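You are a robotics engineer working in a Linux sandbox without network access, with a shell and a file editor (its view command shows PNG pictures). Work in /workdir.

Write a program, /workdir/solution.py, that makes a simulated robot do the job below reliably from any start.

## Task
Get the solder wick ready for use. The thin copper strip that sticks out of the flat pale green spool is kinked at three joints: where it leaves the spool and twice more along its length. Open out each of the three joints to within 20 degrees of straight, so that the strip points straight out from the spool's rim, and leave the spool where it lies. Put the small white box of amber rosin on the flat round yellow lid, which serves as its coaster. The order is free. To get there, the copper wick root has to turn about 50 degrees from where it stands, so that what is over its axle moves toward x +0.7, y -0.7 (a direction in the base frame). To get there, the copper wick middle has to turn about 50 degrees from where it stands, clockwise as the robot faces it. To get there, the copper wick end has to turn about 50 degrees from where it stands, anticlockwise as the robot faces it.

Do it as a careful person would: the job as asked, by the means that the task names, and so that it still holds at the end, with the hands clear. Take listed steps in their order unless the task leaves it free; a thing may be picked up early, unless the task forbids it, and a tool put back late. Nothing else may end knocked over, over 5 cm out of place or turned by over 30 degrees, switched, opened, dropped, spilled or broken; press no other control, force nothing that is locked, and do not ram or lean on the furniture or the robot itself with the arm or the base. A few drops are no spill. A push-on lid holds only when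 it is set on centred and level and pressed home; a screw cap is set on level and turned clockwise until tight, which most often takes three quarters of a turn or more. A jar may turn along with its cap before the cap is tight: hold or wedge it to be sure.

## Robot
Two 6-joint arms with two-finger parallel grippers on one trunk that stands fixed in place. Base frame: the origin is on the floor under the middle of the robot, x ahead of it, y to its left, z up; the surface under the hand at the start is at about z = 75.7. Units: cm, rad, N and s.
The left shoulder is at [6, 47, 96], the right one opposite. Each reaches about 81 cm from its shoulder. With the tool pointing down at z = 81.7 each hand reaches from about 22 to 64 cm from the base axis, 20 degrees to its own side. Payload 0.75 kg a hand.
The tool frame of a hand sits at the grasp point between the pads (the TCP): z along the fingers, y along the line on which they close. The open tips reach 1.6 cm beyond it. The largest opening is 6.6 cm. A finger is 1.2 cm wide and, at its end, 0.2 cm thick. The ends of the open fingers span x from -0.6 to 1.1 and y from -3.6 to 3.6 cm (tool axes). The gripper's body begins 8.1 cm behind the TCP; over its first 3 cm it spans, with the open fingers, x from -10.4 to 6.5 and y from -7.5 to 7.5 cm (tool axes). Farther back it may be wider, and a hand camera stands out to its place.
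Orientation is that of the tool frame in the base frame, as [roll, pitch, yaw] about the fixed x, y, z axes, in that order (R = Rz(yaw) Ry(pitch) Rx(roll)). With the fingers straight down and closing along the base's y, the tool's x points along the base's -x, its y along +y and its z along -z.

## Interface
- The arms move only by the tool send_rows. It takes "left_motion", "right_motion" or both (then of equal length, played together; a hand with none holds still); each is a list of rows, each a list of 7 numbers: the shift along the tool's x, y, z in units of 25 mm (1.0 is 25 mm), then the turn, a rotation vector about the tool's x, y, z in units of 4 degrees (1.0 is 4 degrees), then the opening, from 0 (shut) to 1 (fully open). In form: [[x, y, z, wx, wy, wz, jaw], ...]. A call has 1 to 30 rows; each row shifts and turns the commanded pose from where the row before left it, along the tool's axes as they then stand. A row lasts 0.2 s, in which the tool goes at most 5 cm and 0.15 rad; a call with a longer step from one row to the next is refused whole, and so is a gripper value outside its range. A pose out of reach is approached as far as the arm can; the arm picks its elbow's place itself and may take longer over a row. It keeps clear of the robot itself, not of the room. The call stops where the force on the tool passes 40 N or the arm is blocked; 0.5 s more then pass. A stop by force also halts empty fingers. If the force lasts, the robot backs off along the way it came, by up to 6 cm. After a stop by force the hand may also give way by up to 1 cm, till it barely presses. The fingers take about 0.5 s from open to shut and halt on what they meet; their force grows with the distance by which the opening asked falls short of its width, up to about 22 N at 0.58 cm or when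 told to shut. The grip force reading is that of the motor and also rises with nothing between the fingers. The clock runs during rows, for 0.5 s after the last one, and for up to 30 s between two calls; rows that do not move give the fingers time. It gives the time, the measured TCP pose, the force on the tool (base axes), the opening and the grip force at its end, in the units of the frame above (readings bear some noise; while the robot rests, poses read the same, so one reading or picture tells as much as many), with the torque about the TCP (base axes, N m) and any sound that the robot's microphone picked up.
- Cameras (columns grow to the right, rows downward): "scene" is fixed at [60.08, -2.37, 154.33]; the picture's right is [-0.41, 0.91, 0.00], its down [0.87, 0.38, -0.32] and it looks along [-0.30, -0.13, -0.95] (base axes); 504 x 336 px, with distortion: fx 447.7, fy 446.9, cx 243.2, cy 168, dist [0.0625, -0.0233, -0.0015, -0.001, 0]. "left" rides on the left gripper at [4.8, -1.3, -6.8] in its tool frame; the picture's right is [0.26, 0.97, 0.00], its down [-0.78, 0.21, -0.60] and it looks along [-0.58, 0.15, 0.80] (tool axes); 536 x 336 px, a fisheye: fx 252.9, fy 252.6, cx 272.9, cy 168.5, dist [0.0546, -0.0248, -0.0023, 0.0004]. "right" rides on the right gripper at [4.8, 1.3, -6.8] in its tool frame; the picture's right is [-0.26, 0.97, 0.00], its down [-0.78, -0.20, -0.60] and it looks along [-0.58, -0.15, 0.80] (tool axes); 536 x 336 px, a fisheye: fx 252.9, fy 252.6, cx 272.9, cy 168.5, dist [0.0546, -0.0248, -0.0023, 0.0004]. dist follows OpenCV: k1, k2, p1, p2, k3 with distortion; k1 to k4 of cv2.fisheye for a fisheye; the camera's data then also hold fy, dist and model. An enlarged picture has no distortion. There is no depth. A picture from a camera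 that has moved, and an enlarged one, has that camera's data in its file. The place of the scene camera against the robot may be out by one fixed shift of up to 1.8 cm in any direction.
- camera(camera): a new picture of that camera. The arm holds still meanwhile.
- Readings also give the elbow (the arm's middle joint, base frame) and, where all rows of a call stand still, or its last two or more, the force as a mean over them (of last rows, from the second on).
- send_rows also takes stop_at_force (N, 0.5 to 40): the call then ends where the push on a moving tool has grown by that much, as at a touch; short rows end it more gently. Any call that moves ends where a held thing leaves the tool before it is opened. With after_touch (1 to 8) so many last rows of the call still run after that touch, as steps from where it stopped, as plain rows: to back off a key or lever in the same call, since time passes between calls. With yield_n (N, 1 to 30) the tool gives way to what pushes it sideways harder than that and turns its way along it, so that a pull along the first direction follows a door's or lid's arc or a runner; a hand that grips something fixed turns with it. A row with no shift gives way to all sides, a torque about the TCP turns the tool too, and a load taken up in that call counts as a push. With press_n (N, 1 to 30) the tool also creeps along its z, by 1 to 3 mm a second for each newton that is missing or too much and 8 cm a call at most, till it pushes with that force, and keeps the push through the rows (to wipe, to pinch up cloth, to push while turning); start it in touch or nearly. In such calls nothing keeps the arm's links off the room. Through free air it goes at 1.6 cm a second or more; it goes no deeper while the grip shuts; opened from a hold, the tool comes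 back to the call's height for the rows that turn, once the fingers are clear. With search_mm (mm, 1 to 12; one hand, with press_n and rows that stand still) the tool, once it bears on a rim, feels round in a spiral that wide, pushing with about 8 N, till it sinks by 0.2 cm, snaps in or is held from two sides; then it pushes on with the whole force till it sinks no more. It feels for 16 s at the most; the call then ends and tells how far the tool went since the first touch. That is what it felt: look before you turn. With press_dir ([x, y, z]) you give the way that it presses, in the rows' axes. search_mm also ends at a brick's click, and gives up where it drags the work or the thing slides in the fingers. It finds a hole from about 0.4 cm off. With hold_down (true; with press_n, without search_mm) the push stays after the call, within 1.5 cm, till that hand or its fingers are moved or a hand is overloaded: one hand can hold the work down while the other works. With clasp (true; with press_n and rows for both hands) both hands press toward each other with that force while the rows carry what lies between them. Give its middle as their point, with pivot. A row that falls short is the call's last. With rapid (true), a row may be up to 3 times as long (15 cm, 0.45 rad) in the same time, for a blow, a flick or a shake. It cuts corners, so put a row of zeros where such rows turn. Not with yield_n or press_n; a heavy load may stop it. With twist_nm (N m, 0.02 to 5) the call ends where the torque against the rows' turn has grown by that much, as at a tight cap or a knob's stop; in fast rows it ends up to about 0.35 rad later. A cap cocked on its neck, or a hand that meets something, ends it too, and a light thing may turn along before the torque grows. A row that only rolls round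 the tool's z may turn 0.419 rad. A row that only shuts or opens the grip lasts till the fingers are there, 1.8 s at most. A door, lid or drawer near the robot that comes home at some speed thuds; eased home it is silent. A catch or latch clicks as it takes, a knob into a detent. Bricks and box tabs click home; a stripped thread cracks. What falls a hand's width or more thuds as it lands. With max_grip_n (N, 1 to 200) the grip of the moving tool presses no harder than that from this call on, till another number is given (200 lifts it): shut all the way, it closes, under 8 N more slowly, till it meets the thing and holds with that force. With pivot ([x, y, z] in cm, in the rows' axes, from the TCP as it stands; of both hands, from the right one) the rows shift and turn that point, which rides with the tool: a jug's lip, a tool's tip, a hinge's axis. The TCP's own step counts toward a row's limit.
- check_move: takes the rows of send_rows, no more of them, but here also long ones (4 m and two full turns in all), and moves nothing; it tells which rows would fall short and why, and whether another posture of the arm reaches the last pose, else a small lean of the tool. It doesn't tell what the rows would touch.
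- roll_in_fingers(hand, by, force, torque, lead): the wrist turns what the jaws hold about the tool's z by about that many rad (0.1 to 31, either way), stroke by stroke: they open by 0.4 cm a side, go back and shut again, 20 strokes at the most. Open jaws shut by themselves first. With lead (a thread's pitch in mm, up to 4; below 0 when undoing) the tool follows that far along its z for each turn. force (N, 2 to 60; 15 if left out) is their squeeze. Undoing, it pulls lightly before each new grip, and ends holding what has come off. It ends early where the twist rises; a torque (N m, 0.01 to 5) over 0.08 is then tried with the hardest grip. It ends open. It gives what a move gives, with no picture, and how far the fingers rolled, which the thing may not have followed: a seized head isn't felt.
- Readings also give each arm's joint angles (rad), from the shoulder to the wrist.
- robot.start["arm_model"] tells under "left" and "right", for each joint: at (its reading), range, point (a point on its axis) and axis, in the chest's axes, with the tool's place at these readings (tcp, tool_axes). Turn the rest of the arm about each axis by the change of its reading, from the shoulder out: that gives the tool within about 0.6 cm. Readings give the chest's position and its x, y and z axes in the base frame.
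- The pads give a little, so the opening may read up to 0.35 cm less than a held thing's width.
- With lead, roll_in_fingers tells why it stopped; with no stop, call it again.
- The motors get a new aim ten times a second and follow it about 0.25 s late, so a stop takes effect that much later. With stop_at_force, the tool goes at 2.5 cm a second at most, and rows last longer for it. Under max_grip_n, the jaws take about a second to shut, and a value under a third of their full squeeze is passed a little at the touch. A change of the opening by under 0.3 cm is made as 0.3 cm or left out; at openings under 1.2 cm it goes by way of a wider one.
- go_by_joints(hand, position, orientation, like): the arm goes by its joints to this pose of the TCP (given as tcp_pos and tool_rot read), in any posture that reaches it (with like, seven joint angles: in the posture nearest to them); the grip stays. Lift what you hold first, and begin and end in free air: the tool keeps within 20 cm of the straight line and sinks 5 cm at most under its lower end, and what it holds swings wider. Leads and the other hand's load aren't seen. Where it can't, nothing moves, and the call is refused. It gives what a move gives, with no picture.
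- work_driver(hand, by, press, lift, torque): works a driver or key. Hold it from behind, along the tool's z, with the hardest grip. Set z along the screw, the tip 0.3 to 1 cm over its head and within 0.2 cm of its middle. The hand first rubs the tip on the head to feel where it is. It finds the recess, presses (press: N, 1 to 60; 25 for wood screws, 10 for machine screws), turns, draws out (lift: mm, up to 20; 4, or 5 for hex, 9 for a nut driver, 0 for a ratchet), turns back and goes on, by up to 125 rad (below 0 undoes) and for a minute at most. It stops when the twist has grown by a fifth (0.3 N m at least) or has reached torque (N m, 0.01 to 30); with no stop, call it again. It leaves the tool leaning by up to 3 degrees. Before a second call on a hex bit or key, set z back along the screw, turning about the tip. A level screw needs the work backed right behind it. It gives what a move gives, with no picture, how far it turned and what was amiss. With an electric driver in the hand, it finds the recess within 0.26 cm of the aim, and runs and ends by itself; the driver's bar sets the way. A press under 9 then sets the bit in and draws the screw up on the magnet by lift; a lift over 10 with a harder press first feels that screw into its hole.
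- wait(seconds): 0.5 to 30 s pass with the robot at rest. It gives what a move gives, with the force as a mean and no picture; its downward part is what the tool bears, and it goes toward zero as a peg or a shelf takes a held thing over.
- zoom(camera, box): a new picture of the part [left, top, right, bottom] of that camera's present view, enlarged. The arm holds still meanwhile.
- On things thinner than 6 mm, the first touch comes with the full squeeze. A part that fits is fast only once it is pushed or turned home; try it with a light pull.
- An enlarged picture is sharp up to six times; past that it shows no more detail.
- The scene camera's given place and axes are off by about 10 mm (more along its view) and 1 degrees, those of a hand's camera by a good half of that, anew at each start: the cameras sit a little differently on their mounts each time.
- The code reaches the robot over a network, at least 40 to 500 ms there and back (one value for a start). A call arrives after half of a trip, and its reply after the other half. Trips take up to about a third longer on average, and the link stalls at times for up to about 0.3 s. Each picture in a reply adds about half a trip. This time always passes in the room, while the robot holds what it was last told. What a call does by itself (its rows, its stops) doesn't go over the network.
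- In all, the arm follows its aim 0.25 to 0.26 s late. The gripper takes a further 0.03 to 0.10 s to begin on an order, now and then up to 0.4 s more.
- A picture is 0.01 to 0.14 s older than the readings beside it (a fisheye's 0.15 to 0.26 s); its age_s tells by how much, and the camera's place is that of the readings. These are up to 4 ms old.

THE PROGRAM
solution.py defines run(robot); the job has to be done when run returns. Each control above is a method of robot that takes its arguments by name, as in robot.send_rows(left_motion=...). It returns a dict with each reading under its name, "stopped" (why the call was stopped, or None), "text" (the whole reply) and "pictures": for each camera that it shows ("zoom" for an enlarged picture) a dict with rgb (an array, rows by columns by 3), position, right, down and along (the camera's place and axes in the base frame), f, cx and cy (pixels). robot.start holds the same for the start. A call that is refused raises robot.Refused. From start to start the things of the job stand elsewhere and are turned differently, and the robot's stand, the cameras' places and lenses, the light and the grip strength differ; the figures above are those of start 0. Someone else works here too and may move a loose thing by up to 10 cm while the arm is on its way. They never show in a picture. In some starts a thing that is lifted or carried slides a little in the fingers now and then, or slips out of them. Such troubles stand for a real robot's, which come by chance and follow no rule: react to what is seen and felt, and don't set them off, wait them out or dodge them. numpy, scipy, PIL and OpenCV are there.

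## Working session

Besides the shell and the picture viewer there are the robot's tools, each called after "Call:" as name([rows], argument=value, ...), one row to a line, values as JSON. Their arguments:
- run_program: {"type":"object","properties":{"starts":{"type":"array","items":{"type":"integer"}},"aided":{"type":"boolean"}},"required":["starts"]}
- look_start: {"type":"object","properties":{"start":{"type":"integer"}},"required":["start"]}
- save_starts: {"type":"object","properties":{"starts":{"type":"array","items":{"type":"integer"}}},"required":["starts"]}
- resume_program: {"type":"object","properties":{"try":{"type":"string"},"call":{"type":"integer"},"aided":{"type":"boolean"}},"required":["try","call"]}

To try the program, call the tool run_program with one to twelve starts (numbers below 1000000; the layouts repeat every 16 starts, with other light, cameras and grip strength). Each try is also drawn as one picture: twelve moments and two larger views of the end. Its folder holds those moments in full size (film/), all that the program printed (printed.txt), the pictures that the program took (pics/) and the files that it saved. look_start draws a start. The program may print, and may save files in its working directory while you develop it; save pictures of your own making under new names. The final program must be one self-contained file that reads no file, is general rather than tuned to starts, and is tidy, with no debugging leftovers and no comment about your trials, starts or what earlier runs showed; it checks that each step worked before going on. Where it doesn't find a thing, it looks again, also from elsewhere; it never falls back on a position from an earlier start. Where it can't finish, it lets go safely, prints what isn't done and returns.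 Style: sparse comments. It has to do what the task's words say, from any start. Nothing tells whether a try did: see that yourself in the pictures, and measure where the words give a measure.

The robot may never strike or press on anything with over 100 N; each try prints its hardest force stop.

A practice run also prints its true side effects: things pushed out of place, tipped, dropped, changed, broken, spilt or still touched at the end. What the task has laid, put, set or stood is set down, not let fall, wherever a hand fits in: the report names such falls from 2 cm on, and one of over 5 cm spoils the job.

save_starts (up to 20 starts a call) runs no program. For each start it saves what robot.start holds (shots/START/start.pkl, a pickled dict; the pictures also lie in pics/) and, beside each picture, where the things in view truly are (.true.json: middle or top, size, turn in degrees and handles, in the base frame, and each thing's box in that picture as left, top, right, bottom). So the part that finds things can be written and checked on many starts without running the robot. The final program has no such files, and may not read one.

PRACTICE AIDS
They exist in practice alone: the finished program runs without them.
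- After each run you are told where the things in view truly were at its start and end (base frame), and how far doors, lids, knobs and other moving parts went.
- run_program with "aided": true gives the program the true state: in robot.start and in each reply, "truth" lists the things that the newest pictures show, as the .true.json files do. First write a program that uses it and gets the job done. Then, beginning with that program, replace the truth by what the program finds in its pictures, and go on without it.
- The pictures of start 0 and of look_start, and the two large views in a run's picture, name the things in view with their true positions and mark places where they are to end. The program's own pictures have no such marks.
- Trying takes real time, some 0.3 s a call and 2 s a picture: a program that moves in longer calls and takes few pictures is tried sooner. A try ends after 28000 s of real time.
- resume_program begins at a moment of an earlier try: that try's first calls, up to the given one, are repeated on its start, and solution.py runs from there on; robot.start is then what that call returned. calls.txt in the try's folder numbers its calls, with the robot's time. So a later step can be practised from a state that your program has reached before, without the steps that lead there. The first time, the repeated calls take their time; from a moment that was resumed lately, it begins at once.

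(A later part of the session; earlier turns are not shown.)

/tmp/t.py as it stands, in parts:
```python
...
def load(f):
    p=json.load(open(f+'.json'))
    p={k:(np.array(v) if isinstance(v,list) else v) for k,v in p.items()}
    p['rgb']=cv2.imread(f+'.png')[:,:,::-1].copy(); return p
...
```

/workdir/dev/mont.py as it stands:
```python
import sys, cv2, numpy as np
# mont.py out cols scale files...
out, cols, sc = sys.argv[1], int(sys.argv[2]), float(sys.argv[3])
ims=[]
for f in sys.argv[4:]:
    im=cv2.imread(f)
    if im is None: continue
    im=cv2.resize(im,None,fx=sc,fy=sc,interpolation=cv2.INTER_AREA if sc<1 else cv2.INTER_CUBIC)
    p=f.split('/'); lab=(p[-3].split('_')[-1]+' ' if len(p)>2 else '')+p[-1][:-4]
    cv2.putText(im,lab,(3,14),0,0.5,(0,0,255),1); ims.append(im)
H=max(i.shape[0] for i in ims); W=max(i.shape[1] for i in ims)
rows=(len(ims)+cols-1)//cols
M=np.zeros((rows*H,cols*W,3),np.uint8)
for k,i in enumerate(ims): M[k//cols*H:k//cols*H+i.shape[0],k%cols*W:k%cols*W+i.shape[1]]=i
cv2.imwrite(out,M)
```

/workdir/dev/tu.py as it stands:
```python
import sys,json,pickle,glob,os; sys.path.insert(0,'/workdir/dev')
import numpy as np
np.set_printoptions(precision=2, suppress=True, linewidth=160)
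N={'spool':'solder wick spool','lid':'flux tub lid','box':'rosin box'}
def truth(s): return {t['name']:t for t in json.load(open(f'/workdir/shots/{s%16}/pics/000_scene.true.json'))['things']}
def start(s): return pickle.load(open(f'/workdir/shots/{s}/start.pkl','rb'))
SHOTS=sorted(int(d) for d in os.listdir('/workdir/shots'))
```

View /workdir/start0/pics/000_scene.png

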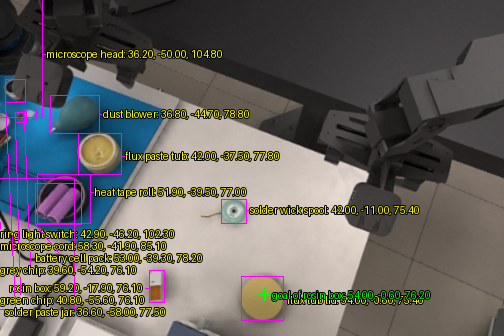

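```bash
cd /workdir; cat dev/e3.py; cat runs/004_start0/printed.txt | cut -c1-260; ls runs/004_start0/pics runs/006_start0/pics; cat shots/0/pics/000_scene.true.json | python3 -c "
import json,sys
d=json.load(sys.stdin)
print(d.keys())
for t in d['things']: print(json.dumps(t)[:420])
"
```

```text
def copper(rgb):
    a = rgb.astype(np.float32)
    return (a[...,0] > 1.25*a[...,1]*0.95) & (a[...,0] > 1.6*a[...,2]) & (a[...,0] > 50)

def spool_px(rgb):
    a = cv2.GaussianBlur(rgb,(0,0),1).astype(np.float32)
    m = ((a[...,1]-a[...,0])/(a[...,1]+a[...,0]+1) > 0.12) & (a[...,1] > 0.93*a[...,2]) & (a[...,1]>60)
    n, lab, st, cen = cv2.connectedComponentsWithStats(m.astype(np.uint8))
    k = 1+np.argmax(st[1:,4])
    cs, hi = cv2.findContours((lab==k).astype(np.uint8), cv2.RETR_CCOMP, cv2.CHAIN_APPROX_NONE)
    cs = sorted(cs, key=cv2.contourArea)[::-1]
    return cs[0][:,0].astype(float), cs[1][:,0].astype(float)

def servo(A, p, n=5, tol=0.06, axes=(1,1,1)):
    for _ in range(n):
        e = (p-pose(A.last, A.h)[0])*axes
        if np.linalg.norm(e) < tol: break
        A.go(A.p+e)

def run(robot):
    s = robot.start
    sp = np.array(thing(s,'solder wick spool')['centre'])
    L, R = Arm(robot,'left'), Arm(robot,'right')
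    L.go([35,20,97], down(0))
    R.go(sp+[2,-2,15], down(45), jaw=0)
    R.go(sp+[2,-2,4.5], down(45), jaw=0)
    TIP = np.array([-0.2,-0.76,1.6])
    def look():
        r = robot.zoom(camera='right', box=[150,30,400,190]); p = r['pictures']['zoom']
        print(wick(r)); return p
    p = look()
    o, i = spool_px(p['rgb'])
    P = on_plane(p, i, 75.8)[:,:2]
    (cx,cy),(a,b),_ = cv2.fitEllipse(P.astype(np.float32)); print(cx,cy,a,b)
    ys, xs = np.nonzero(copper(p['rgb']))
    S = on_plane(p, np.column_stack([xs,ys]), 76.5)[:,:2]
    d = np.linalg.norm(S-[cx,cy],axis=1)
    mid = S[(d>3.6)&(d<4.2)].mean(0); u = (mid-[cx,cy]); u/=np.linalg.norm(u); print('mid',mid,u)
    for rad in (3.9, 5.0, 6.2):
        q, Q = pose(R.last,'right')
        tgt = np.array([*(np.array([cx,cy])+u*rad), 78.2])-Q@TIP
        servo(R, tgt, axes=(1,1,0)); look()
        for k in range(12):
            e = (tgt-pose(R.last,'right')[0])*[1,1,0]
            r = R.go(R.p+[0,0,-0.6]+e)
            look()
            if pose(r,'right')[0][2]-R.p[2] > 1.4: break
        R.go(R.p+[0,0,7]); R.go(R.p-[0,0,1.5]); look()
left t 1.8 cmd [35. 20. 97.] err [-0.01 -0.24 -0.55] rot [0.32 0.69 0.03] F [12.4, -12.1, 2.1] w 6.61 None
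right t 4.5 cmd [ 44.  -13.   90.4] err [-0.14 -0.18  0.22] rot [-0.07 -0.23 -0.39] F [-14.4, -13.3, -1.7] w 0.0 None
right t 6.2 cmd [ 44.  -13.   79.9] err [0.12 0.19 0.68] rot [ 0.22 -0.59 -0.1 ] F [2.6, 2.9, 5.2] w 0.0 None
([(49.9, [43.1, -12.9, 75.3]), (-50.0, [43.9, -13.6, 76.5]), (50.0, [45.0, -14.7, 76.5])], ([42.0, -11.0, 75.4], -90.0, 0))
42.941890716552734 -10.724211692810059 2.651650905609131 2.7212064266204834
mid [ 44.98 -14.04] [ 0.52 -0.85]
right t 7.5 cmd [ 44.17 -13.85  79.9 ] err [ 0.    0.14 -0.09] rot [-0.23 -0.23 -0.1 ] F [5.2, 6.2, 1.6] w 0.0 None
right t 8.4 cmd [ 44.29 -13.79  79.9 ] err [-0.09 -0.02 -0.11] rot [-0.31 -0.15 -0.1 ] F [-2.5, -1.7, 0.7] w 0.0 None
right t 9.3 cmd [ 44.38 -13.64  79.9 ] err [-0.15 -0.16 -0.07] rot [-0.31 -0.15 -0.1 ] F [-13.2, -11.2, 1.5] w 0.0 None
right t 10.1 cmd [ 44.44 -13.49  79.9 ] err [-0.04 -0.16  0.22] rot [-0.06 -0.31 -0.1 ] F [-13.9, -12.0, 0.9] w 0.0 None
right t 11.0 cmd [ 44.33 -13.5   79.9 ] err [ 0.09 -0.14  0.23] rot [-0.06 -0.31 -0.1 ] F [-7.9, -7.2, 3.2] w 0.0 None
([(49.9, [43.1, -12.9, 75.3]), (-50.0, [43.9, -13.6, 76.5]), (50.0, [45.0, -14.7, 76.5])], ([42.0, -11.0, 75.4], -90.0, 0))
right t 12.3 cmd [ 44.2  -13.51  79.3 ] err [0.28 0.01 0.61] rot [ 0.18 -0.63 -0.11] F [2.9, 1.9, 5.8] w 0.0 None
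([(49.9, [43.1, -12.9, 75.3]), (-50.0, [43.9, -13.6, 76.5]), (50.0, [45.0, -14.7, 76.5])], ([42.0, -11.0, 75.4], -90.0, 0))
right t 13.4 cmd [ 44.   -13.67  78.7 ] err [0.31 0.03 0.63] rot [ 0.26 -0.71 -0.11] F [2.8, 2.0, 6.1] w 0.0 None
([(49.9, [43.1, -12.9, 75.3]), (-50.0, [43.9, -13.6, 76.5]), (50.0, [45.0, -14.7, 76.5])], ([42.0, -11.0, 75.4], -90.0, 0))
right t 14.6 cmd [ 43.98 -13.69  78.1 ] err [0.32 0.05 0.58] rot [ 0.18 -0.63 -0.11] F [3.3, 1.6, 5.6] w 0.0 None
([(49.9, [43.1, -12.9, 75.3]), (-50.0, [43.9, -13.6, 76.5]), (50.0, [45.0, -14.7, 76.5])], ([42.0, -11.0, 75.4], -90.0, 0))
right t 15.8 cmd [ 43.97 -13.7   77.5 ] err [0.3  0.02 0.57] rot [ 0.26 -0.71  0.01] F [4.1, 2.0, 4.5] w 0.0 None
([(38.5, [42.9, -12.8, 75.3]), (-50.2, [43.9, -13.6, 76.3]), (50.0, [45.0, -14.7, 76.0])], ([41.8, -10.9, 75.4], -90.0, 0))
right t 17.0 cmd [ 43.99 -13.68  76.9 ] err [ 0.18 -0.04  0.47] rot [ 0.06 -0.51  0.01] F [-3.5, -3.0, 5.2] w 0.0 None
([(10.5, [42.6, -12.5, 75.3]), (-30.9, [43.8, -13.6, 75.6]), (50.0, [44.7, -14.7, 75.0])], ([41.5, -10.6, 75.4], -91.0, 0))
right t 18.2 cmd [ 44.11 -13.61  76.3 ] err [ 0.05 -0.13  0.52] rot [-0.06 -0.39  0.01] F [-12.8, -12.2, 8.7] w 0.0 None
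([(-9.2, [42.6, -12.5, 75.3]), (10.1, [43.7, -13.6, 75.0]), (49.9, [44.8, -14.8, 75.0])], ([41.5, -10.6, 75.5], -91.0, 1))
right t 19.4 cmd [ 44.24 -13.53  75.7 ] err [ 0.13 -0.02  1.11] rot [ 0.1  -0.71  0.01] F [-13.3, -11.0, 14.1] w 0.0 None
([(-9.7, [42.8, -12.3, 75.3]), (10.7, [44.0, -13.4, 75.0]), (49.9, [45.0, -14.6, 75.0])], ([41.8, -10.4, 75.5], -91.0, 1))
right t 20.6 cmd [ 44.16 -13.64  75.1 ] err [0.46 0.27 1.73] rot [ 0.63 -1.32  0.06] F [-7.9, -6.8, 17.7] w 0.0 None
([(-9.9, [43.0, -12.1, 75.3]), (11.2, [44.2, -13.2, 75.0]), (49.9, [45.2, -14.4, 75.0])], ([42.0, -10.2, 75.5], -91.0, 2))
right t 22.2 cmd [ 44.16 -13.64  82.1 ] err [-0.44 -0.63 -1.9 ] rot [-1.68  1.23 -0.1 ] F [-0.8, -1.8, -7.1] w 0.0 None
right t 23.1 cmd [ 44.16 -13.64  80.6 ] err [-0.07 -0.29 -0.37] rot [-0.75  0.22  0.01] F [1.7, 2.2, 0.6] w 0.0 None
([(-9.7, [42.6, -12.6, 75.3]), (9.8, [43.7, -13.7, 75.0]), (49.9, [44.7, -14.9, 75.0])], ([41.5, -10.7, 75.4], -91.0, 0))
right t 24.2 cmd [ 44.96 -14.27  80.6 ] err [-0.22 -0.17 -0.26] rot [-0.55  0.02  0.01] F [-11.4, -8.3, 0.8] w 0.0 None
right t 25.1 cmd [ 45.1 -14.4  80.6] err [-0.09 -0.08 -0.04] rot [-0.43 -0.02  0.07] F [-13.3, -10.3, 1.3] w 0.0 None
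right t 26.1 cmd [ 44.98 -14.49  80.6 ] err [ 0.05  0.02 -0.01] rot [-0.43 -0.02  0.07] F [-0.8, -0.4, 2.2] w 0.0 None
right t 27.0 cmd [ 44.84 -14.58  80.6 ] err [ 0.05 -0.01 -0.19] rot [-0.55  0.18  0.13] F [6.2, 6.8, 2.1] w 0.0 None
([(-9.7, [42.6, -12.6, 75.3]), (9.8, [43.7, -13.7, 75.0]), (49.9, [44.7, -14.9, 75.0])], ([41.5, -10.7, 75.4], -91.0, 0))
right t 28.2 cmd [ 44.83 -14.56  80.  ] err [0.17 0.05 0.3 ] rot [-0.23 -0.23  0.07] F [5.2, 4.6, 4.0] w 0.0 None
([(-9.7, [42.6, -12.6, 75.3]), (9.8, [43.7, -13.7, 75.0]), (49.9, [44.7, -14.9, 75.0])], ([41.5, -10.7, 75.4], -91.0, 0))
right t 29.4 cmd [ 44.72 -14.62  79.4 ] err [0.23 0.07 0.55] rot [ 0.02 -0.39  0.13] F [3.0, 2.4, 5.7] w 0.0 None
([(-9.7, [42.6, -12.6, 75.3]), (9.8, [43.7, -13.7, 75.0]), (49.9, [44.7, -14.9, 75.0])], ([41.5, -10.7, 75.4], -91.0, 0))
right t 30.5 cmd [ 44.66 -14.64  78.8 ] err [0.27 0.09 0.63] rot [ 0.1  -0.47  0.12] F [2.9, 2.4, 4.4] w 0.0 None
([(-9.7, [42.6, -12.6, 75.3]), (9.8, [43.7, -13.7, 75.0]), (49.9, [44.7, -14.9, 75.0])], ([41.5, -10.7, 75.4], -91.0, 0))
right t 31.7 cmd [ 44.62 -14.65  78.2 ] err [0.28 0.06 0.53] rot [ 0.1  -0.47  0.12] F [2.6, 2.2, 5.5] w 0.0 None
([(-9.7, [42.6, -12.6, 75.3]), (9.8, [43.7, -13.7, 75.0]), (49.9, [44.7, -14.9, 75.0])], ([41.5, -10.7, 75.4], -91.0, 0))
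right t 32.9 cmd [ 44.6  -14.63  77.6 ] err [0.26 0.02 0.54] rot [ 0.1  -0.47  0.12] F [2.6, 1.5, 4.4] w 0.0 None
([(-9.7, [42.6, -12.6, 75.3]), (9.8, [43.7, -13.7, 75.0]), (49.9, [44.7, -14.9, 75.0])], ([41.5, -10.7, 75.4], -91.0, 0))
right t 34.0 cmd [ 44.63 -14.59  77.  ] err [ 0.19 -0.02  0.48] rot [-0.02 -0.43  0.07] F [-0.8, 0.0, 3.8] w 0.0 None
([(-9.7, [42.6, -12.6, 75.3]), (9.8, [43.7, -13.7, 75.0]), (49.9, [44.7, -14.9, 75.0])], ([41.5, -10.7, 75.4], -91.0, 0))
right t 35.4 cmd [ 44.7  -14.55  76.4 ] err [ 0.04 -0.17  0.42] rot [-0.31  0.02  0.13] F [-11.7, -9.3, 6.5] w 0.0 None
([(-9.8, [42.6, -12.7, 75.3]), (9.9, [43.8, -13.8, 75.0]), (49.4, [44.8, -15.0, 75.0])], ([41.5, -10.8, 75.4], -91.0, 1))
right t 36.5 cmd [ 44.84 -14.39  75.8 ] err [ 0.15 -0.06  1.  ] rot [-0.02 -0.43  0.07] F [-12.5, -11.8, 11.9] w 0.0 None
([(-9.3, [42.9, -12.4, 75.3]), (9.5, [44.0, -13.5, 75.0]), (48.9, [45.1, -14.7, 75.0])], ([41.8, -10.5, 75.5], -91.0, 1))
right t 37.7 cmd [ 44.74 -14.51  75.2 ] err [0.47 0.26 1.6 ] rot [ 0.54 -1.    0.12] F [-3.3, -2.2, 16.1] w 0.0 None
([(-9.7, [43.1, -12.2, 75.3]), (10.0, [44.3, -13.3, 75.0]), (49.0, [45.3, -14.5, 75.0])], ([42.1, -10.3, 75.5], -91.0, 2))
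right t 39.3 cmd [ 44.74 -14.51  82.2 ] err [-0.46 -0.63 -1.99] rot [-1.69  1.56  0.01] F [0.0, -0.7, -8.9] w 0.0 None
right t 40.1 cmd [ 44.74 -14.51  80.7 ] err [-0.13 -0.34 -0.45] rot [-0.92  0.62  0.13] F [0.8, 1.9, -0.2] w 0.0 None
([(-9.4, [42.6, -12.7, 75.3]), (9.1, [43.8, -13.8, 75.0]), (49.8, [44.8, -15.0, 75.0])], ([41.6, -10.7, 75.4], -91.0, 0))
right t 41.3 cmd [ 45.66 -15.25  80.7 ] err [-0.18 -0.16 -0.24] rot [-0.59  0.3   0.13] F [-12.8, -9.8, 0.0] w 0.0 None
right t 42.2 cmd [ 45.7  -15.42  80.7 ] err [-0.12 -0.09 -0.21] rot [-0.51  0.22  0.13] F [-6.5, -3.2, 0.9] w 0.0 None
right t 43.1 cmd [ 45.65 -15.5   80.7 ] err [-0.05 -0.02 -0.21] rot [-0.51  0.22  0.13] F [0.0, 0.0, 1.0] w 0.0 None
right t 44.0 cmd [ 45.57 -15.57  80.7 ] err [-0.04 -0.   -0.35] rot [-0.59  0.3   0.13] F [8.1, 7.2, 0.1] w 0.0 None
([(-9.4, [42.6, -12.7, 75.3]), (9.1, [43.8, -13.8, 75.0]), (49.8, [44.8, -15.0, 75.0])], ([41.6, -10.7, 75.4], -91.0, 0))
right t 45.2 cmd [ 45.57 -15.58  80.1 ] err [0.11 0.11 0.19] rot [-0.19 -0.19  0.13] F [4.6, 4.2, 3.6] w 0.0 None
([(-9.4, [42.6, -12.7, 75.3]), (9.1, [43.8, -13.8, 75.0]), (49.8, [44.8, -15.0, 75.0])], ([41.6, -10.7, 75.4], -91.0, 0))
right t 46.4 cmd [ 45.41 -15.7   79.5 ] err [0.19 0.11 0.42] rot [-0.06 -0.39  0.13] F [3.2, 5.2, 2.7] w 0.0 None
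([(-9.4, [42.6, -12.7, 75.3]), (9.1, [43.8, -13.8, 75.0]), (49.8, [44.8, -15.0, 75.0])], ([41.6, -10.7, 75.4], -91.0, 0))
right t 47.6 cmd [ 45.34 -15.7   78.9 ] err [0.23 0.14 0.57] rot [ 0.1  -0.47  0.12] F [2.8, 2.8, 5.2] w 0.0 None
([(-9.4, [42.6, -12.7, 75.3]), (9.1, [43.8, -13.8, 75.0]), (49.8, [44.8, -15.0, 75.0])], ([41.6, -10.7, 75.4], -91.0, 0))
right t 48.8 cmd [ 45.3  -15.72  78.3 ] err [0.26 0.16 0.61] rot [ 0.1  -0.47  0.12] F [2.1, 1.9, 3.8] w 0.0 None
([(-9.4, [42.6, -12.7, 75.3]), (9.1, [43.8, -13.8, 75.0]), (49.8, [44.8, -15.0, 75.0])], ([41.6, -10.7, 75.4], -91.0, 0))
right t 49.9 cmd [ 45.26 -15.75  77.7 ] err [0.25 0.13 0.59] rot [ 0.1  -0.47  0.12] F [3.4, 2.2, 4.7] w 0.0 None
([(-9.4, [42.6, -12.7, 75.3]), (9.1, [43.8, -13.8, 75.0]), (49.8, [44.8, -15.0, 75.0])], ([41.6, -10.7, 75.4], -91.0, 0))
right t 51.1 cmd [ 45.28 -15.71  77.1 ] err [0.21 0.1  0.59] rot [-0.02 -0.43  0.07] F [1.1, 1.6, 4.8] w 0.0 None
([(-8.7, [42.5, -12.4, 75.3]), (7.5, [43.6, -13.5, 75.1]), (31.2, [44.7, -14.7, 75.0])], ([41.4, -10.5, 75.4], -91.0, 0))
right t 52.3 cmd [ 45.31 -15.69  76.5 ] err [0.1  0.   0.44] rot [-0.15 -0.15  0.13] F [-4.6, -3.0, 4.5] w 0.0 None
([(-7.2, [42.4, -12.4, 75.3]), (4.8, [43.6, -13.5, 75.1]), (5.9, [44.6, -14.7, 75.0])], ([41.4, -10.5, 75.4], -91.0, 0))
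right t 53.5 cmd [ 45.43 -15.59  75.9 ] err [ 0.07 -0.05  0.89] rot [-0.02 -0.27  0.13] F [-13.5, -11.2, 11.6] w 0.0 None
([(-7.2, [42.5, -12.3, 75.3]), (5.0, [43.7, -13.4, 75.1]), (2.3, [44.7, -14.6, 75.0])], ([41.4, -10.4, 75.5], -91.0, 1))
right t 54.6 cmd [ 45.45 -15.53  75.3 ] err [0.33 0.16 1.5 ] rot [ 0.38 -0.75  0.12] F [-12.9, -10.8, 17.0] w 0.0 None
([(-7.2, [42.8, -12.1, 75.3]), (5.0, [44.0, -13.2, 75.1]), (2.4, [45.0, -14.4, 75.0])], ([41.8, -10.2, 75.5], -91.0, 1))
right t 56.4 cmd [ 45.45 -15.53  82.3 ] err [-0.45 -0.6  -1.98] rot [-1.6   1.64 -0.05] F [0.1, -0.9, -8.1] w 0.0 None
right t 57.3 cmd [ 45.45 -15.53  80.8 ] err [-0.08 -0.24 -0.42] rot [-0.79  0.5   0.01] F [3.1, 2.4, 0.1] w 0.0 None
([(-7.4, [42.4, -12.5, 75.3]), (5.4, [43.6, -13.6, 75.1]), (1.7, [44.6, -14.8, 75.0])], ([41.4, -10.5, 75.4], -92.0, 0))
runs/004_start0/pics:
000_left.json
000_left.png
000_right.json
000_right.png
000_scene.json
000_scene.png
005_zoom.json
005_zoom.png
011_zoom.json
011_zoom.png
014_zoom.json
014_zoom.png
016_zoom.json
016_zoom.png
018_zoom.json
018_zoom.png
020_zoom.json
020_zoom.png
023_zoom.json
023_zoom.png
025_zoom.json
025_zoom.png
027_zoom.json
027_zoom.png
029_zoom.json
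029_zoom.png
033_zoom.json
033_zoom.png
038_zoom.json
038_zoom.png
041_zoom.json
041_zoom.png
043_zoom.json
043_zoom.png
045_zoom.json
045_zoom.png
047_zoom.json
047_zoom.png
049_zoom.json
049_zoom.png
052_zoom.json
052_zoom.png
054_zoom.json
054_zoom.png
056_zoom.json
056_zoom.png
058_zoom.json
058_zoom.png
062_zoom.json
062_zoom.png
067_zoom.json
067_zoom.png
070_zoom.json
070_zoom.png
072_zoom.json
072_zoom.png
074_zoom.json
074_zoom.png
076_zoom.json
076_zoom.png
078_zoom.json
078_zoom.png
081_zoom.json
081_zoom.png
083_zoom.json
083_zoom.png
085_zoom.json
085_zoom.png
087_zoom.json
087_zoom.png
091_zoom.json
091_zoom.png

runs/006_start0/pics:
000_left.json
000_left.png
000_right.json
000_right.png
000_scene.json
000_scene.png
002_scene.json
002_scene.png
003_zoom.json
003_zoom.png
004_zoom.json
004_zoom.png
005_zoom.json
005_zoom.png
007_zoom.json
007_zoom.png
010_zoom.json
010_zoom.png
014_zoom.json
014_zoom.png
016_zoom.json
016_zoom.png
dict_keys(['time_s', 'things'])
{"name": "rosin box", "centre": [59.2, -17.9, 76.1], "size": [4.8, 2.0, 2.2], "yaw": 27.0, "tilt": 0, "foot_top_z": [75.0, 77.2], "box": [149, 270, 164, 302]}
{"name": "flux tub lid", "centre": [54.0, -0.6, 75.4], "size": [7.1, 7.1, 0.9], "yaw": -90.0, "tilt": 0, "foot_top_z": [75.0, 75.9], "box": [241, 276, 283, 320]}
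{"name": "ring light switch", "centre": [42.9, -46.2, 102.3], "handles": [[42.9, -45.8, 102.4]], "moves": "turns", "axis": [1.0, 0.0, 0.0], "pivot": [42.9, -47.3, 101.8], "now": 44.0, "shut_open": [0.0, 44.0], "box": [-20, 65, -12, 71]}
{"name": "microscope head", "centre": [36.2, -50.0, 104.8], "moves": "slides", "axis": [0.0, 0.0, 1.0], "now": -0.0, "shut_open": [-2.0, 2.0], "box": [-21, -6, 42, 117]}
{"name": "zoom knob", "centre": [32.2, -52.3, 99.7], "handles": [[32.1, -52.5, 99.7]], "moves": "turns", "axis": [0.28, 0.96, 0.0], "pivot": [32.4, -51.3, 99.7], "now": 0.0, "shut_open": [0.0, 270.0]}
{"name": "flux paste tub", "centre": [42.0, -37.5, 77.8], "size": [6.9, 6.9, 3.6], "yaw": 105.0, "tilt": 0, "foot_top_z": [76.0, 79.6], "box": [78, 133, 121, 174]}
{"name": "dust blower", "centre": [36.8, -44.7, 78.8], "corners": [[41.1, -46.2, 78.8], [34.7, -41.6, 78.7], [33.6, -45.6, 79.0], [40.9, -47.3, 78.3]], "top_z": 81.7, "box": [50, 95, 99, 133]}
{"name": "solder wick spool", "centre": [42.0, -11.0, 75.4], "size": [4.6, 4.4, 0.8], "yaw": -90.0, "tilt": 0, "foot_top_z": [75.0, 75.8], "box": [221, 199, 246, 223]}
{"name": "microscope cord", "centre": [58.3, -41.9, 85.1], "corners": [[69.5, -32.5, 80.3], [62.7, -32.4, 76.6], [45.8, -49.5, 101.8], [45.8, -49.5, 101.8]], "top_z": 101.8, "box": [-20, 178, 74, 309]}
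{"name": "battery cell pack", "centre": [53.0, -39.3, 78.2], "size": [4.4, 2.2, 6.5], "yaw": -90.0, "tilt": 68, "foot_top_z": [76.0, 80.5], "box": [35, 183, 81, 224]}
{"name": "heat tape roll", "centre": [51.9, -39.5, 77.0], "size": [8.4, 8.4, 2.0], "yaw": -90.0, "tilt": 0, "foot_top_z": [76.0, 78.0], "box": [37, 174, 90, 223]}
{"name": "grey chip", "centre": [39.6, -54.2, 76.1], "size": [1.5, 1.5, 0.1], "yaw": -94.0, "tilt": 5, "foot_top_z": [76.0, 76.3], "box": [24, 109, 36, 119]}
{"name": "green chip", "centre": [40.8, -55.6, 76.1], "size": [1.5, 1.5, 0.1], "yaw": -94.0, "tilt": 0, "foot_top_z": [76.0, 76.1], "box": [15, 112, 26, 122]}
{"name": "solder paste jar", "centre": [36.6, -58.0, 77.5], "size": [3.4, 3.4, 3.1], "yaw": 10.0, "tilt": 0, "foot_top_z": [76.0, 79.1], "box": [5, 79, 25, 102]}
{"name": "speakers drawer", "centre": [68.3, 5.7, 86.1], "handles": [[61.3, 5.7, 86.1]], "moves": "slides", "axis": [-1.0, 0.0, 0.0], "now": 0.0, "shut_open": [0.0, 9.5]}
{"name": "motors drawer", "centre": [68.3, -1.0, 86.1], "handles": [[61.3, -1.0, 86.1]], "moves": "slides", "axis": [-1.0, 0.0, 0.0], "now": 0.0, "shut_open": [0.0, 9.5]}
```

```bash
cd /workdir; python3 dev/mont.py /tmp/a.png 3 0.9 runs/004_start0/pics/{005,011,020,033,062,091}_zoom.png; python3 dev/mont.py /tmp/b.png 3 1 runs/006_start0/pics/00{2_scene,3_zoom,4_zoom,5_zoom,7_zoom}.png runs/006_start0/pics/010_zoom.png
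```

```text
(no output)
```

View /tmp/a.png

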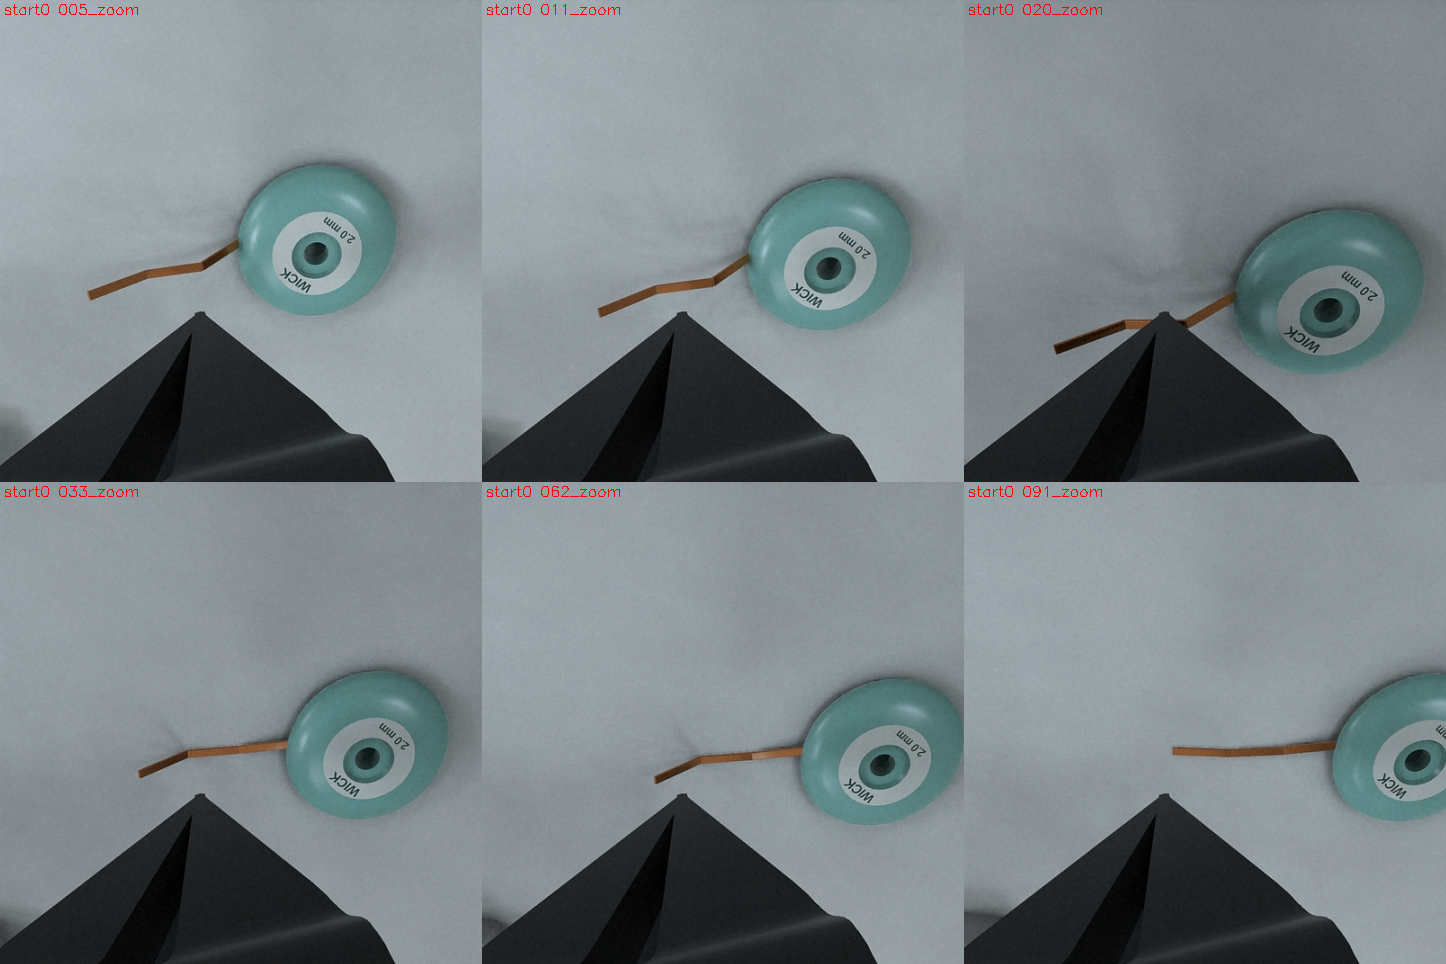

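View /tmp/b.png

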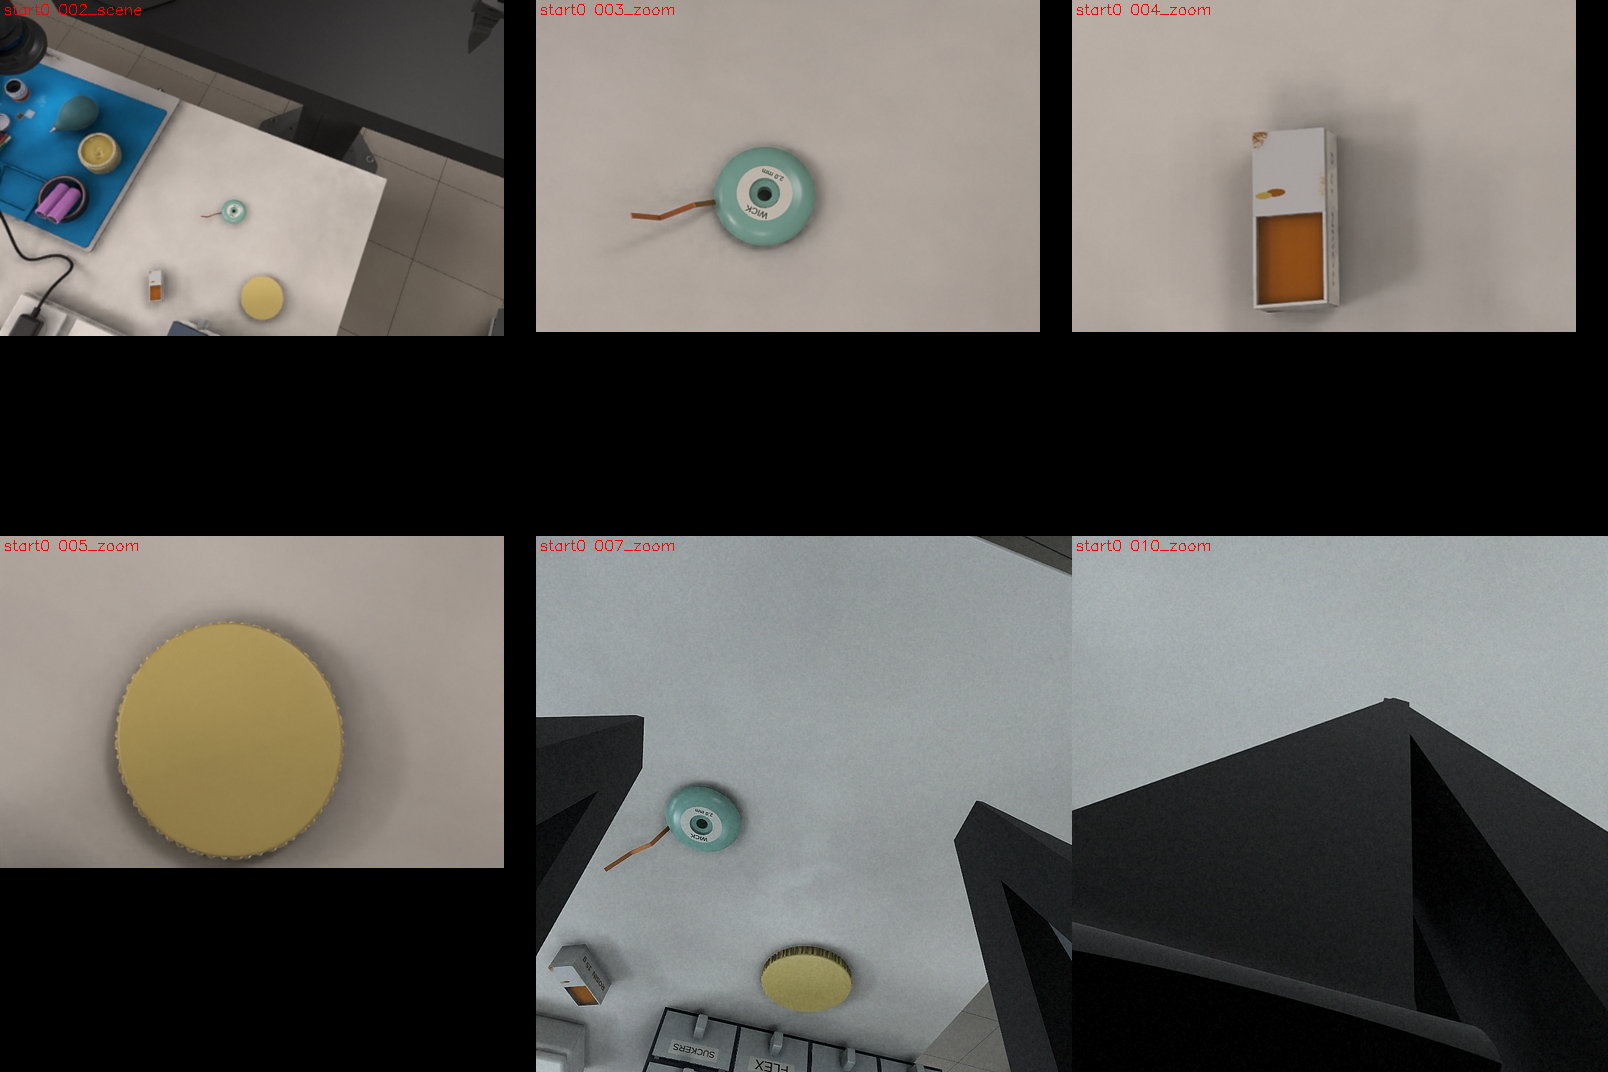

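```bash
cd /workdir; python3 -c "
import sys; sys.path.insert(0,'dev')
from tu import *
s=start(0)
print(s.keys())
for h in ('left','right'):
    m=s['arm_model'][h]
    print(h, {k:v for k,v in m.items() if k!='joints'})
    for j in m.get('joints',[]): print(j)
for n in range(16):
    s=start(n); print(n, s['left_tcp_pos'], s['right_tcp_pos'], s['right_elbow'], s['chest position'], s['chest axes'][0], s['pictures']['scene']['position'])
print({k:v for k,v in start(0)['pictures']['left'].items() if k!='rgb'})
"; grep -h -i "short" -r runs/*/printed.txt | cut -c1-600 | head
```

```text
dict_keys(['stopped', 'text', 'clock', 'left_tcp_pos', 'left_tool_rot', 'left_contact_force', 'left_torque', 'left_grip_width', 'left_gripper_force', 'left_joint angles', 'left_elbow', 'right_tcp_pos', 'right_tool_rot', 'right_contact_force', 'right_torque', 'right_grip_width', 'right_gripper_force', 'right_joint angles', 'right_elbow', 'chest position', 'chest axes', 'pictures', 'arm_model'])
left {'at': [0.95941, 0.54891, 0.0, 1.07408, 0.00192, 1.53292, 0.95609], 'range': [[-3.05433, 3.05433], [-1.81514, 1.22173], [0.0, 0.0], [0.03491, 3.10669], [-3.05433, 3.05433], [-1.8326, 2.19911], [-3.05433, 3.05433]], 'point': [[6.0, 47.0, -4.8], [6.0, 47.0, 0.0], [6.0, 47.0, 0.0], [17.9, 30.02, 22.49], [29.36, 13.67, 21.44], [35.1, 5.49, 20.92], [34.99, 5.6, 10.45]], 'axis': [[0.0, 0.0, -1.0], [0.8189, 0.574, 0.0], [0.0, 0.0, 0.0], [0.8189, 0.574, 0.0], [-0.5732, 0.8178, 0.0522], [0.8188, 0.5741, -0.0019], [0.0097, -0.0106, 0.9999]], 'slides': [False, False, False, False, False, False, False], 'tcp': [34.91, 5.7, 0.95], 'tool_axes': [[-1.0, 0.0024, 0.0089], [0.0025, 0.9999, 0.0106], [-0.0089, 0.0106, -0.9999]]}
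right {'at': [0.45152, -0.04782, 0.0, 1.81008, 0.00122, 1.38719, 0.44942], 'range': [[-3.05433, 3.05433], [-1.81514, 1.22173], [0.0, 0.0], [0.03491, 3.10669], [-3.05433, 3.05433], [-1.8326, 2.19911], [-3.05433, 3.05433]], 'point': [[6.0, -47.0, -4.81], [6.0, -47.0, 0.0], [6.0, -47.0, 0.0], [10.06, -45.03, 30.25], [27.73, -36.46, 26.45], [36.56, -32.18, 24.54], [36.48, -32.2, 14.07]], 'axis': [[0.0, 0.0, 1.0], [-0.4364, 0.8998, 0.0], [0.0, 0.0, 0.0], [-0.4364, 0.8998, 0.0], [0.8833, 0.4284, -0.1903], [-0.4362, 0.8999, 0.0013], [-0.0076, -0.0023, -1.0]], 'slides': [False, False, False, False, False, False, False], 'tcp': [36.42, -32.22, 4.57], 'tool_axes': [[-1.0, -0.0011, 0.0068], [-0.0011, 1.0, -0.0023], [-0.0068, -0.0023, -1.0]]}
0 [34.92, 5.7, 96.94] [36.42, -32.23, 100.55] [10.1, -45.02, 126.29] [0.01, 0.0, 96.01] [1.0, -0.0002, 0.0] [ 60.08  -2.37 154.33]
1 [34.81, 6.27, 96.42] [36.77, -19.55, 98.95] [14.99, -39.0, 124.09] [0.0, -0.0, 96.02] [1.0, -0.0002, 0.0] [ 27.66 -11.32 153.62]
2 [37.16, 19.18, 98.22] [39.33, -14.41, 96.69] [18.19, -35.09, 121.41] [0.01, -0.02, 95.99] [1.0, 0.0, 0.0] [ 29.    -6.43 155.76]
3 [32.34, 14.49, 104.15] [38.2, -16.89, 94.52] [17.31, -36.5, 122.42] [-0.02, -0.02, 95.99] [1.0, -0.0002, 0.0] [ 23.7   12.62 150.94]
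4 [29.04, 0.17, 105.07] [39.06, -32.68, 96.83] [12.9, -44.01, 125.58] [0.01, -0.0, 95.98] [1.0, -0.0002, 0.0] [ 38.07 -19.22 158.5 ]
5 [34.56, 7.64, 97.09] [34.7, -23.38, 103.61] [11.71, -42.3, 125.71] [0.01, -0.0, 96.01] [1.0, -0.0002, 0.0] [ 42.01 -21.86 157.15]
6 [34.77, 6.49, 96.6] [35.3, -22.32, 95.29] [13.7, -40.5, 124.9] [0.01, 0.0, 96.0] [1.0, -0.0002, 0.0] [ 37.58 -11.64 157.49]
7 [41.51, 4.79, 95.29] [45.1, -30.5, 99.78] [17.89, -41.98, 123.71] [-0.01, 0.01, 96.0] [1.0, 0.0, 0.0] [ 48.49  -6.48 156.31]
8 [35.13, 4.19, 101.26] [35.53, -34.38, 98.59] [9.01, -45.7, 126.4] [-0.02, -0.01, 96.0] [1.0, 0.0, 0.0] [ 18.15 -15.23 154.45]
9 [37.85, 17.91, 98.83] [32.89, -13.1, 94.9] [14.99, -35.61, 122.9] [0.0, -0.02, 95.98] [1.0, 0.0, 0.0] [ 60.45  -4.15 150.76]
10 [34.65, 7.33, 99.45] [36.65, -20.08, 95.42] [15.21, -38.91, 124.01] [0.02, 0.01, 96.01] [1.0, -0.0002, 0.0] [ 31.59   0.95 155.84]
11 [41.33, 6.64, 94.79] [41.28, -31.56, 102.32] [14.1, -43.5, 125.3] [0.01, 0.0, 96.0] [1.0, 0.0, 0.0] [ 22.31 -22.56 156.56]
12 [41.66, 3.71, 94.45] [36.61, -29.36, 104.17] [10.9, -44.21, 126.09] [-0.0, -0.01, 96.0] [1.0, 0.0, 0.0] [ 19.88 -26.88 151.46]
13 [33.72, 10.79, 104.57] [32.61, -13.67, 103.63] [13.99, -36.99, 123.79] [-0.01, 0.0, 95.98] [1.0, -0.0002, 0.0] [ 68.88  -3.   189.35]
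14 [37.44, 18.59, 95.93] [37.96, -17.48, 98.55] [16.3, -37.4, 123.1] [0.0, -0.0, 96.02] [1.0, -0.0002, 0.0] [ 58.49  16.34 154.23]
15 [40.94, 27.38, 95.85] [28.5, -5.08, 94.49] [14.71, -30.71, 120.4] [-0.01, 0.0, 96.01] [1.0, -0.0002, 0.0] [ 59.73  22.3  150.34]
{'position': array([ 30.26,   4.35, 103.78]), 'right': array([-0.25,  0.97,  0.01]), 'down': array([0.78, 0.2 , 0.59]), 'along': array([ 0.57,  0.16, -0.81]), 'f': 252.9, 'cx': 272.9, 'cy': 168.5, 'fy': 252.6, 'dist': array([ 0.05, -0.02, -0.  ,  0.  ]), 'model': 'fisheye', 'age_s': 0.195}
{'stopped': None, 'text': 'right hand would fall short: row 1 (row 1: the arm is stretched; short by 34.4 cm and 0.0 rad; no clear posture reaches the last pose from here)', 'right hand would fall short': 'row 1 (row 1: the arm is stretched; short by 34.4 cm and 0.0 rad; no clear posture reaches the last pose from here)', 'pictures': {}}
```

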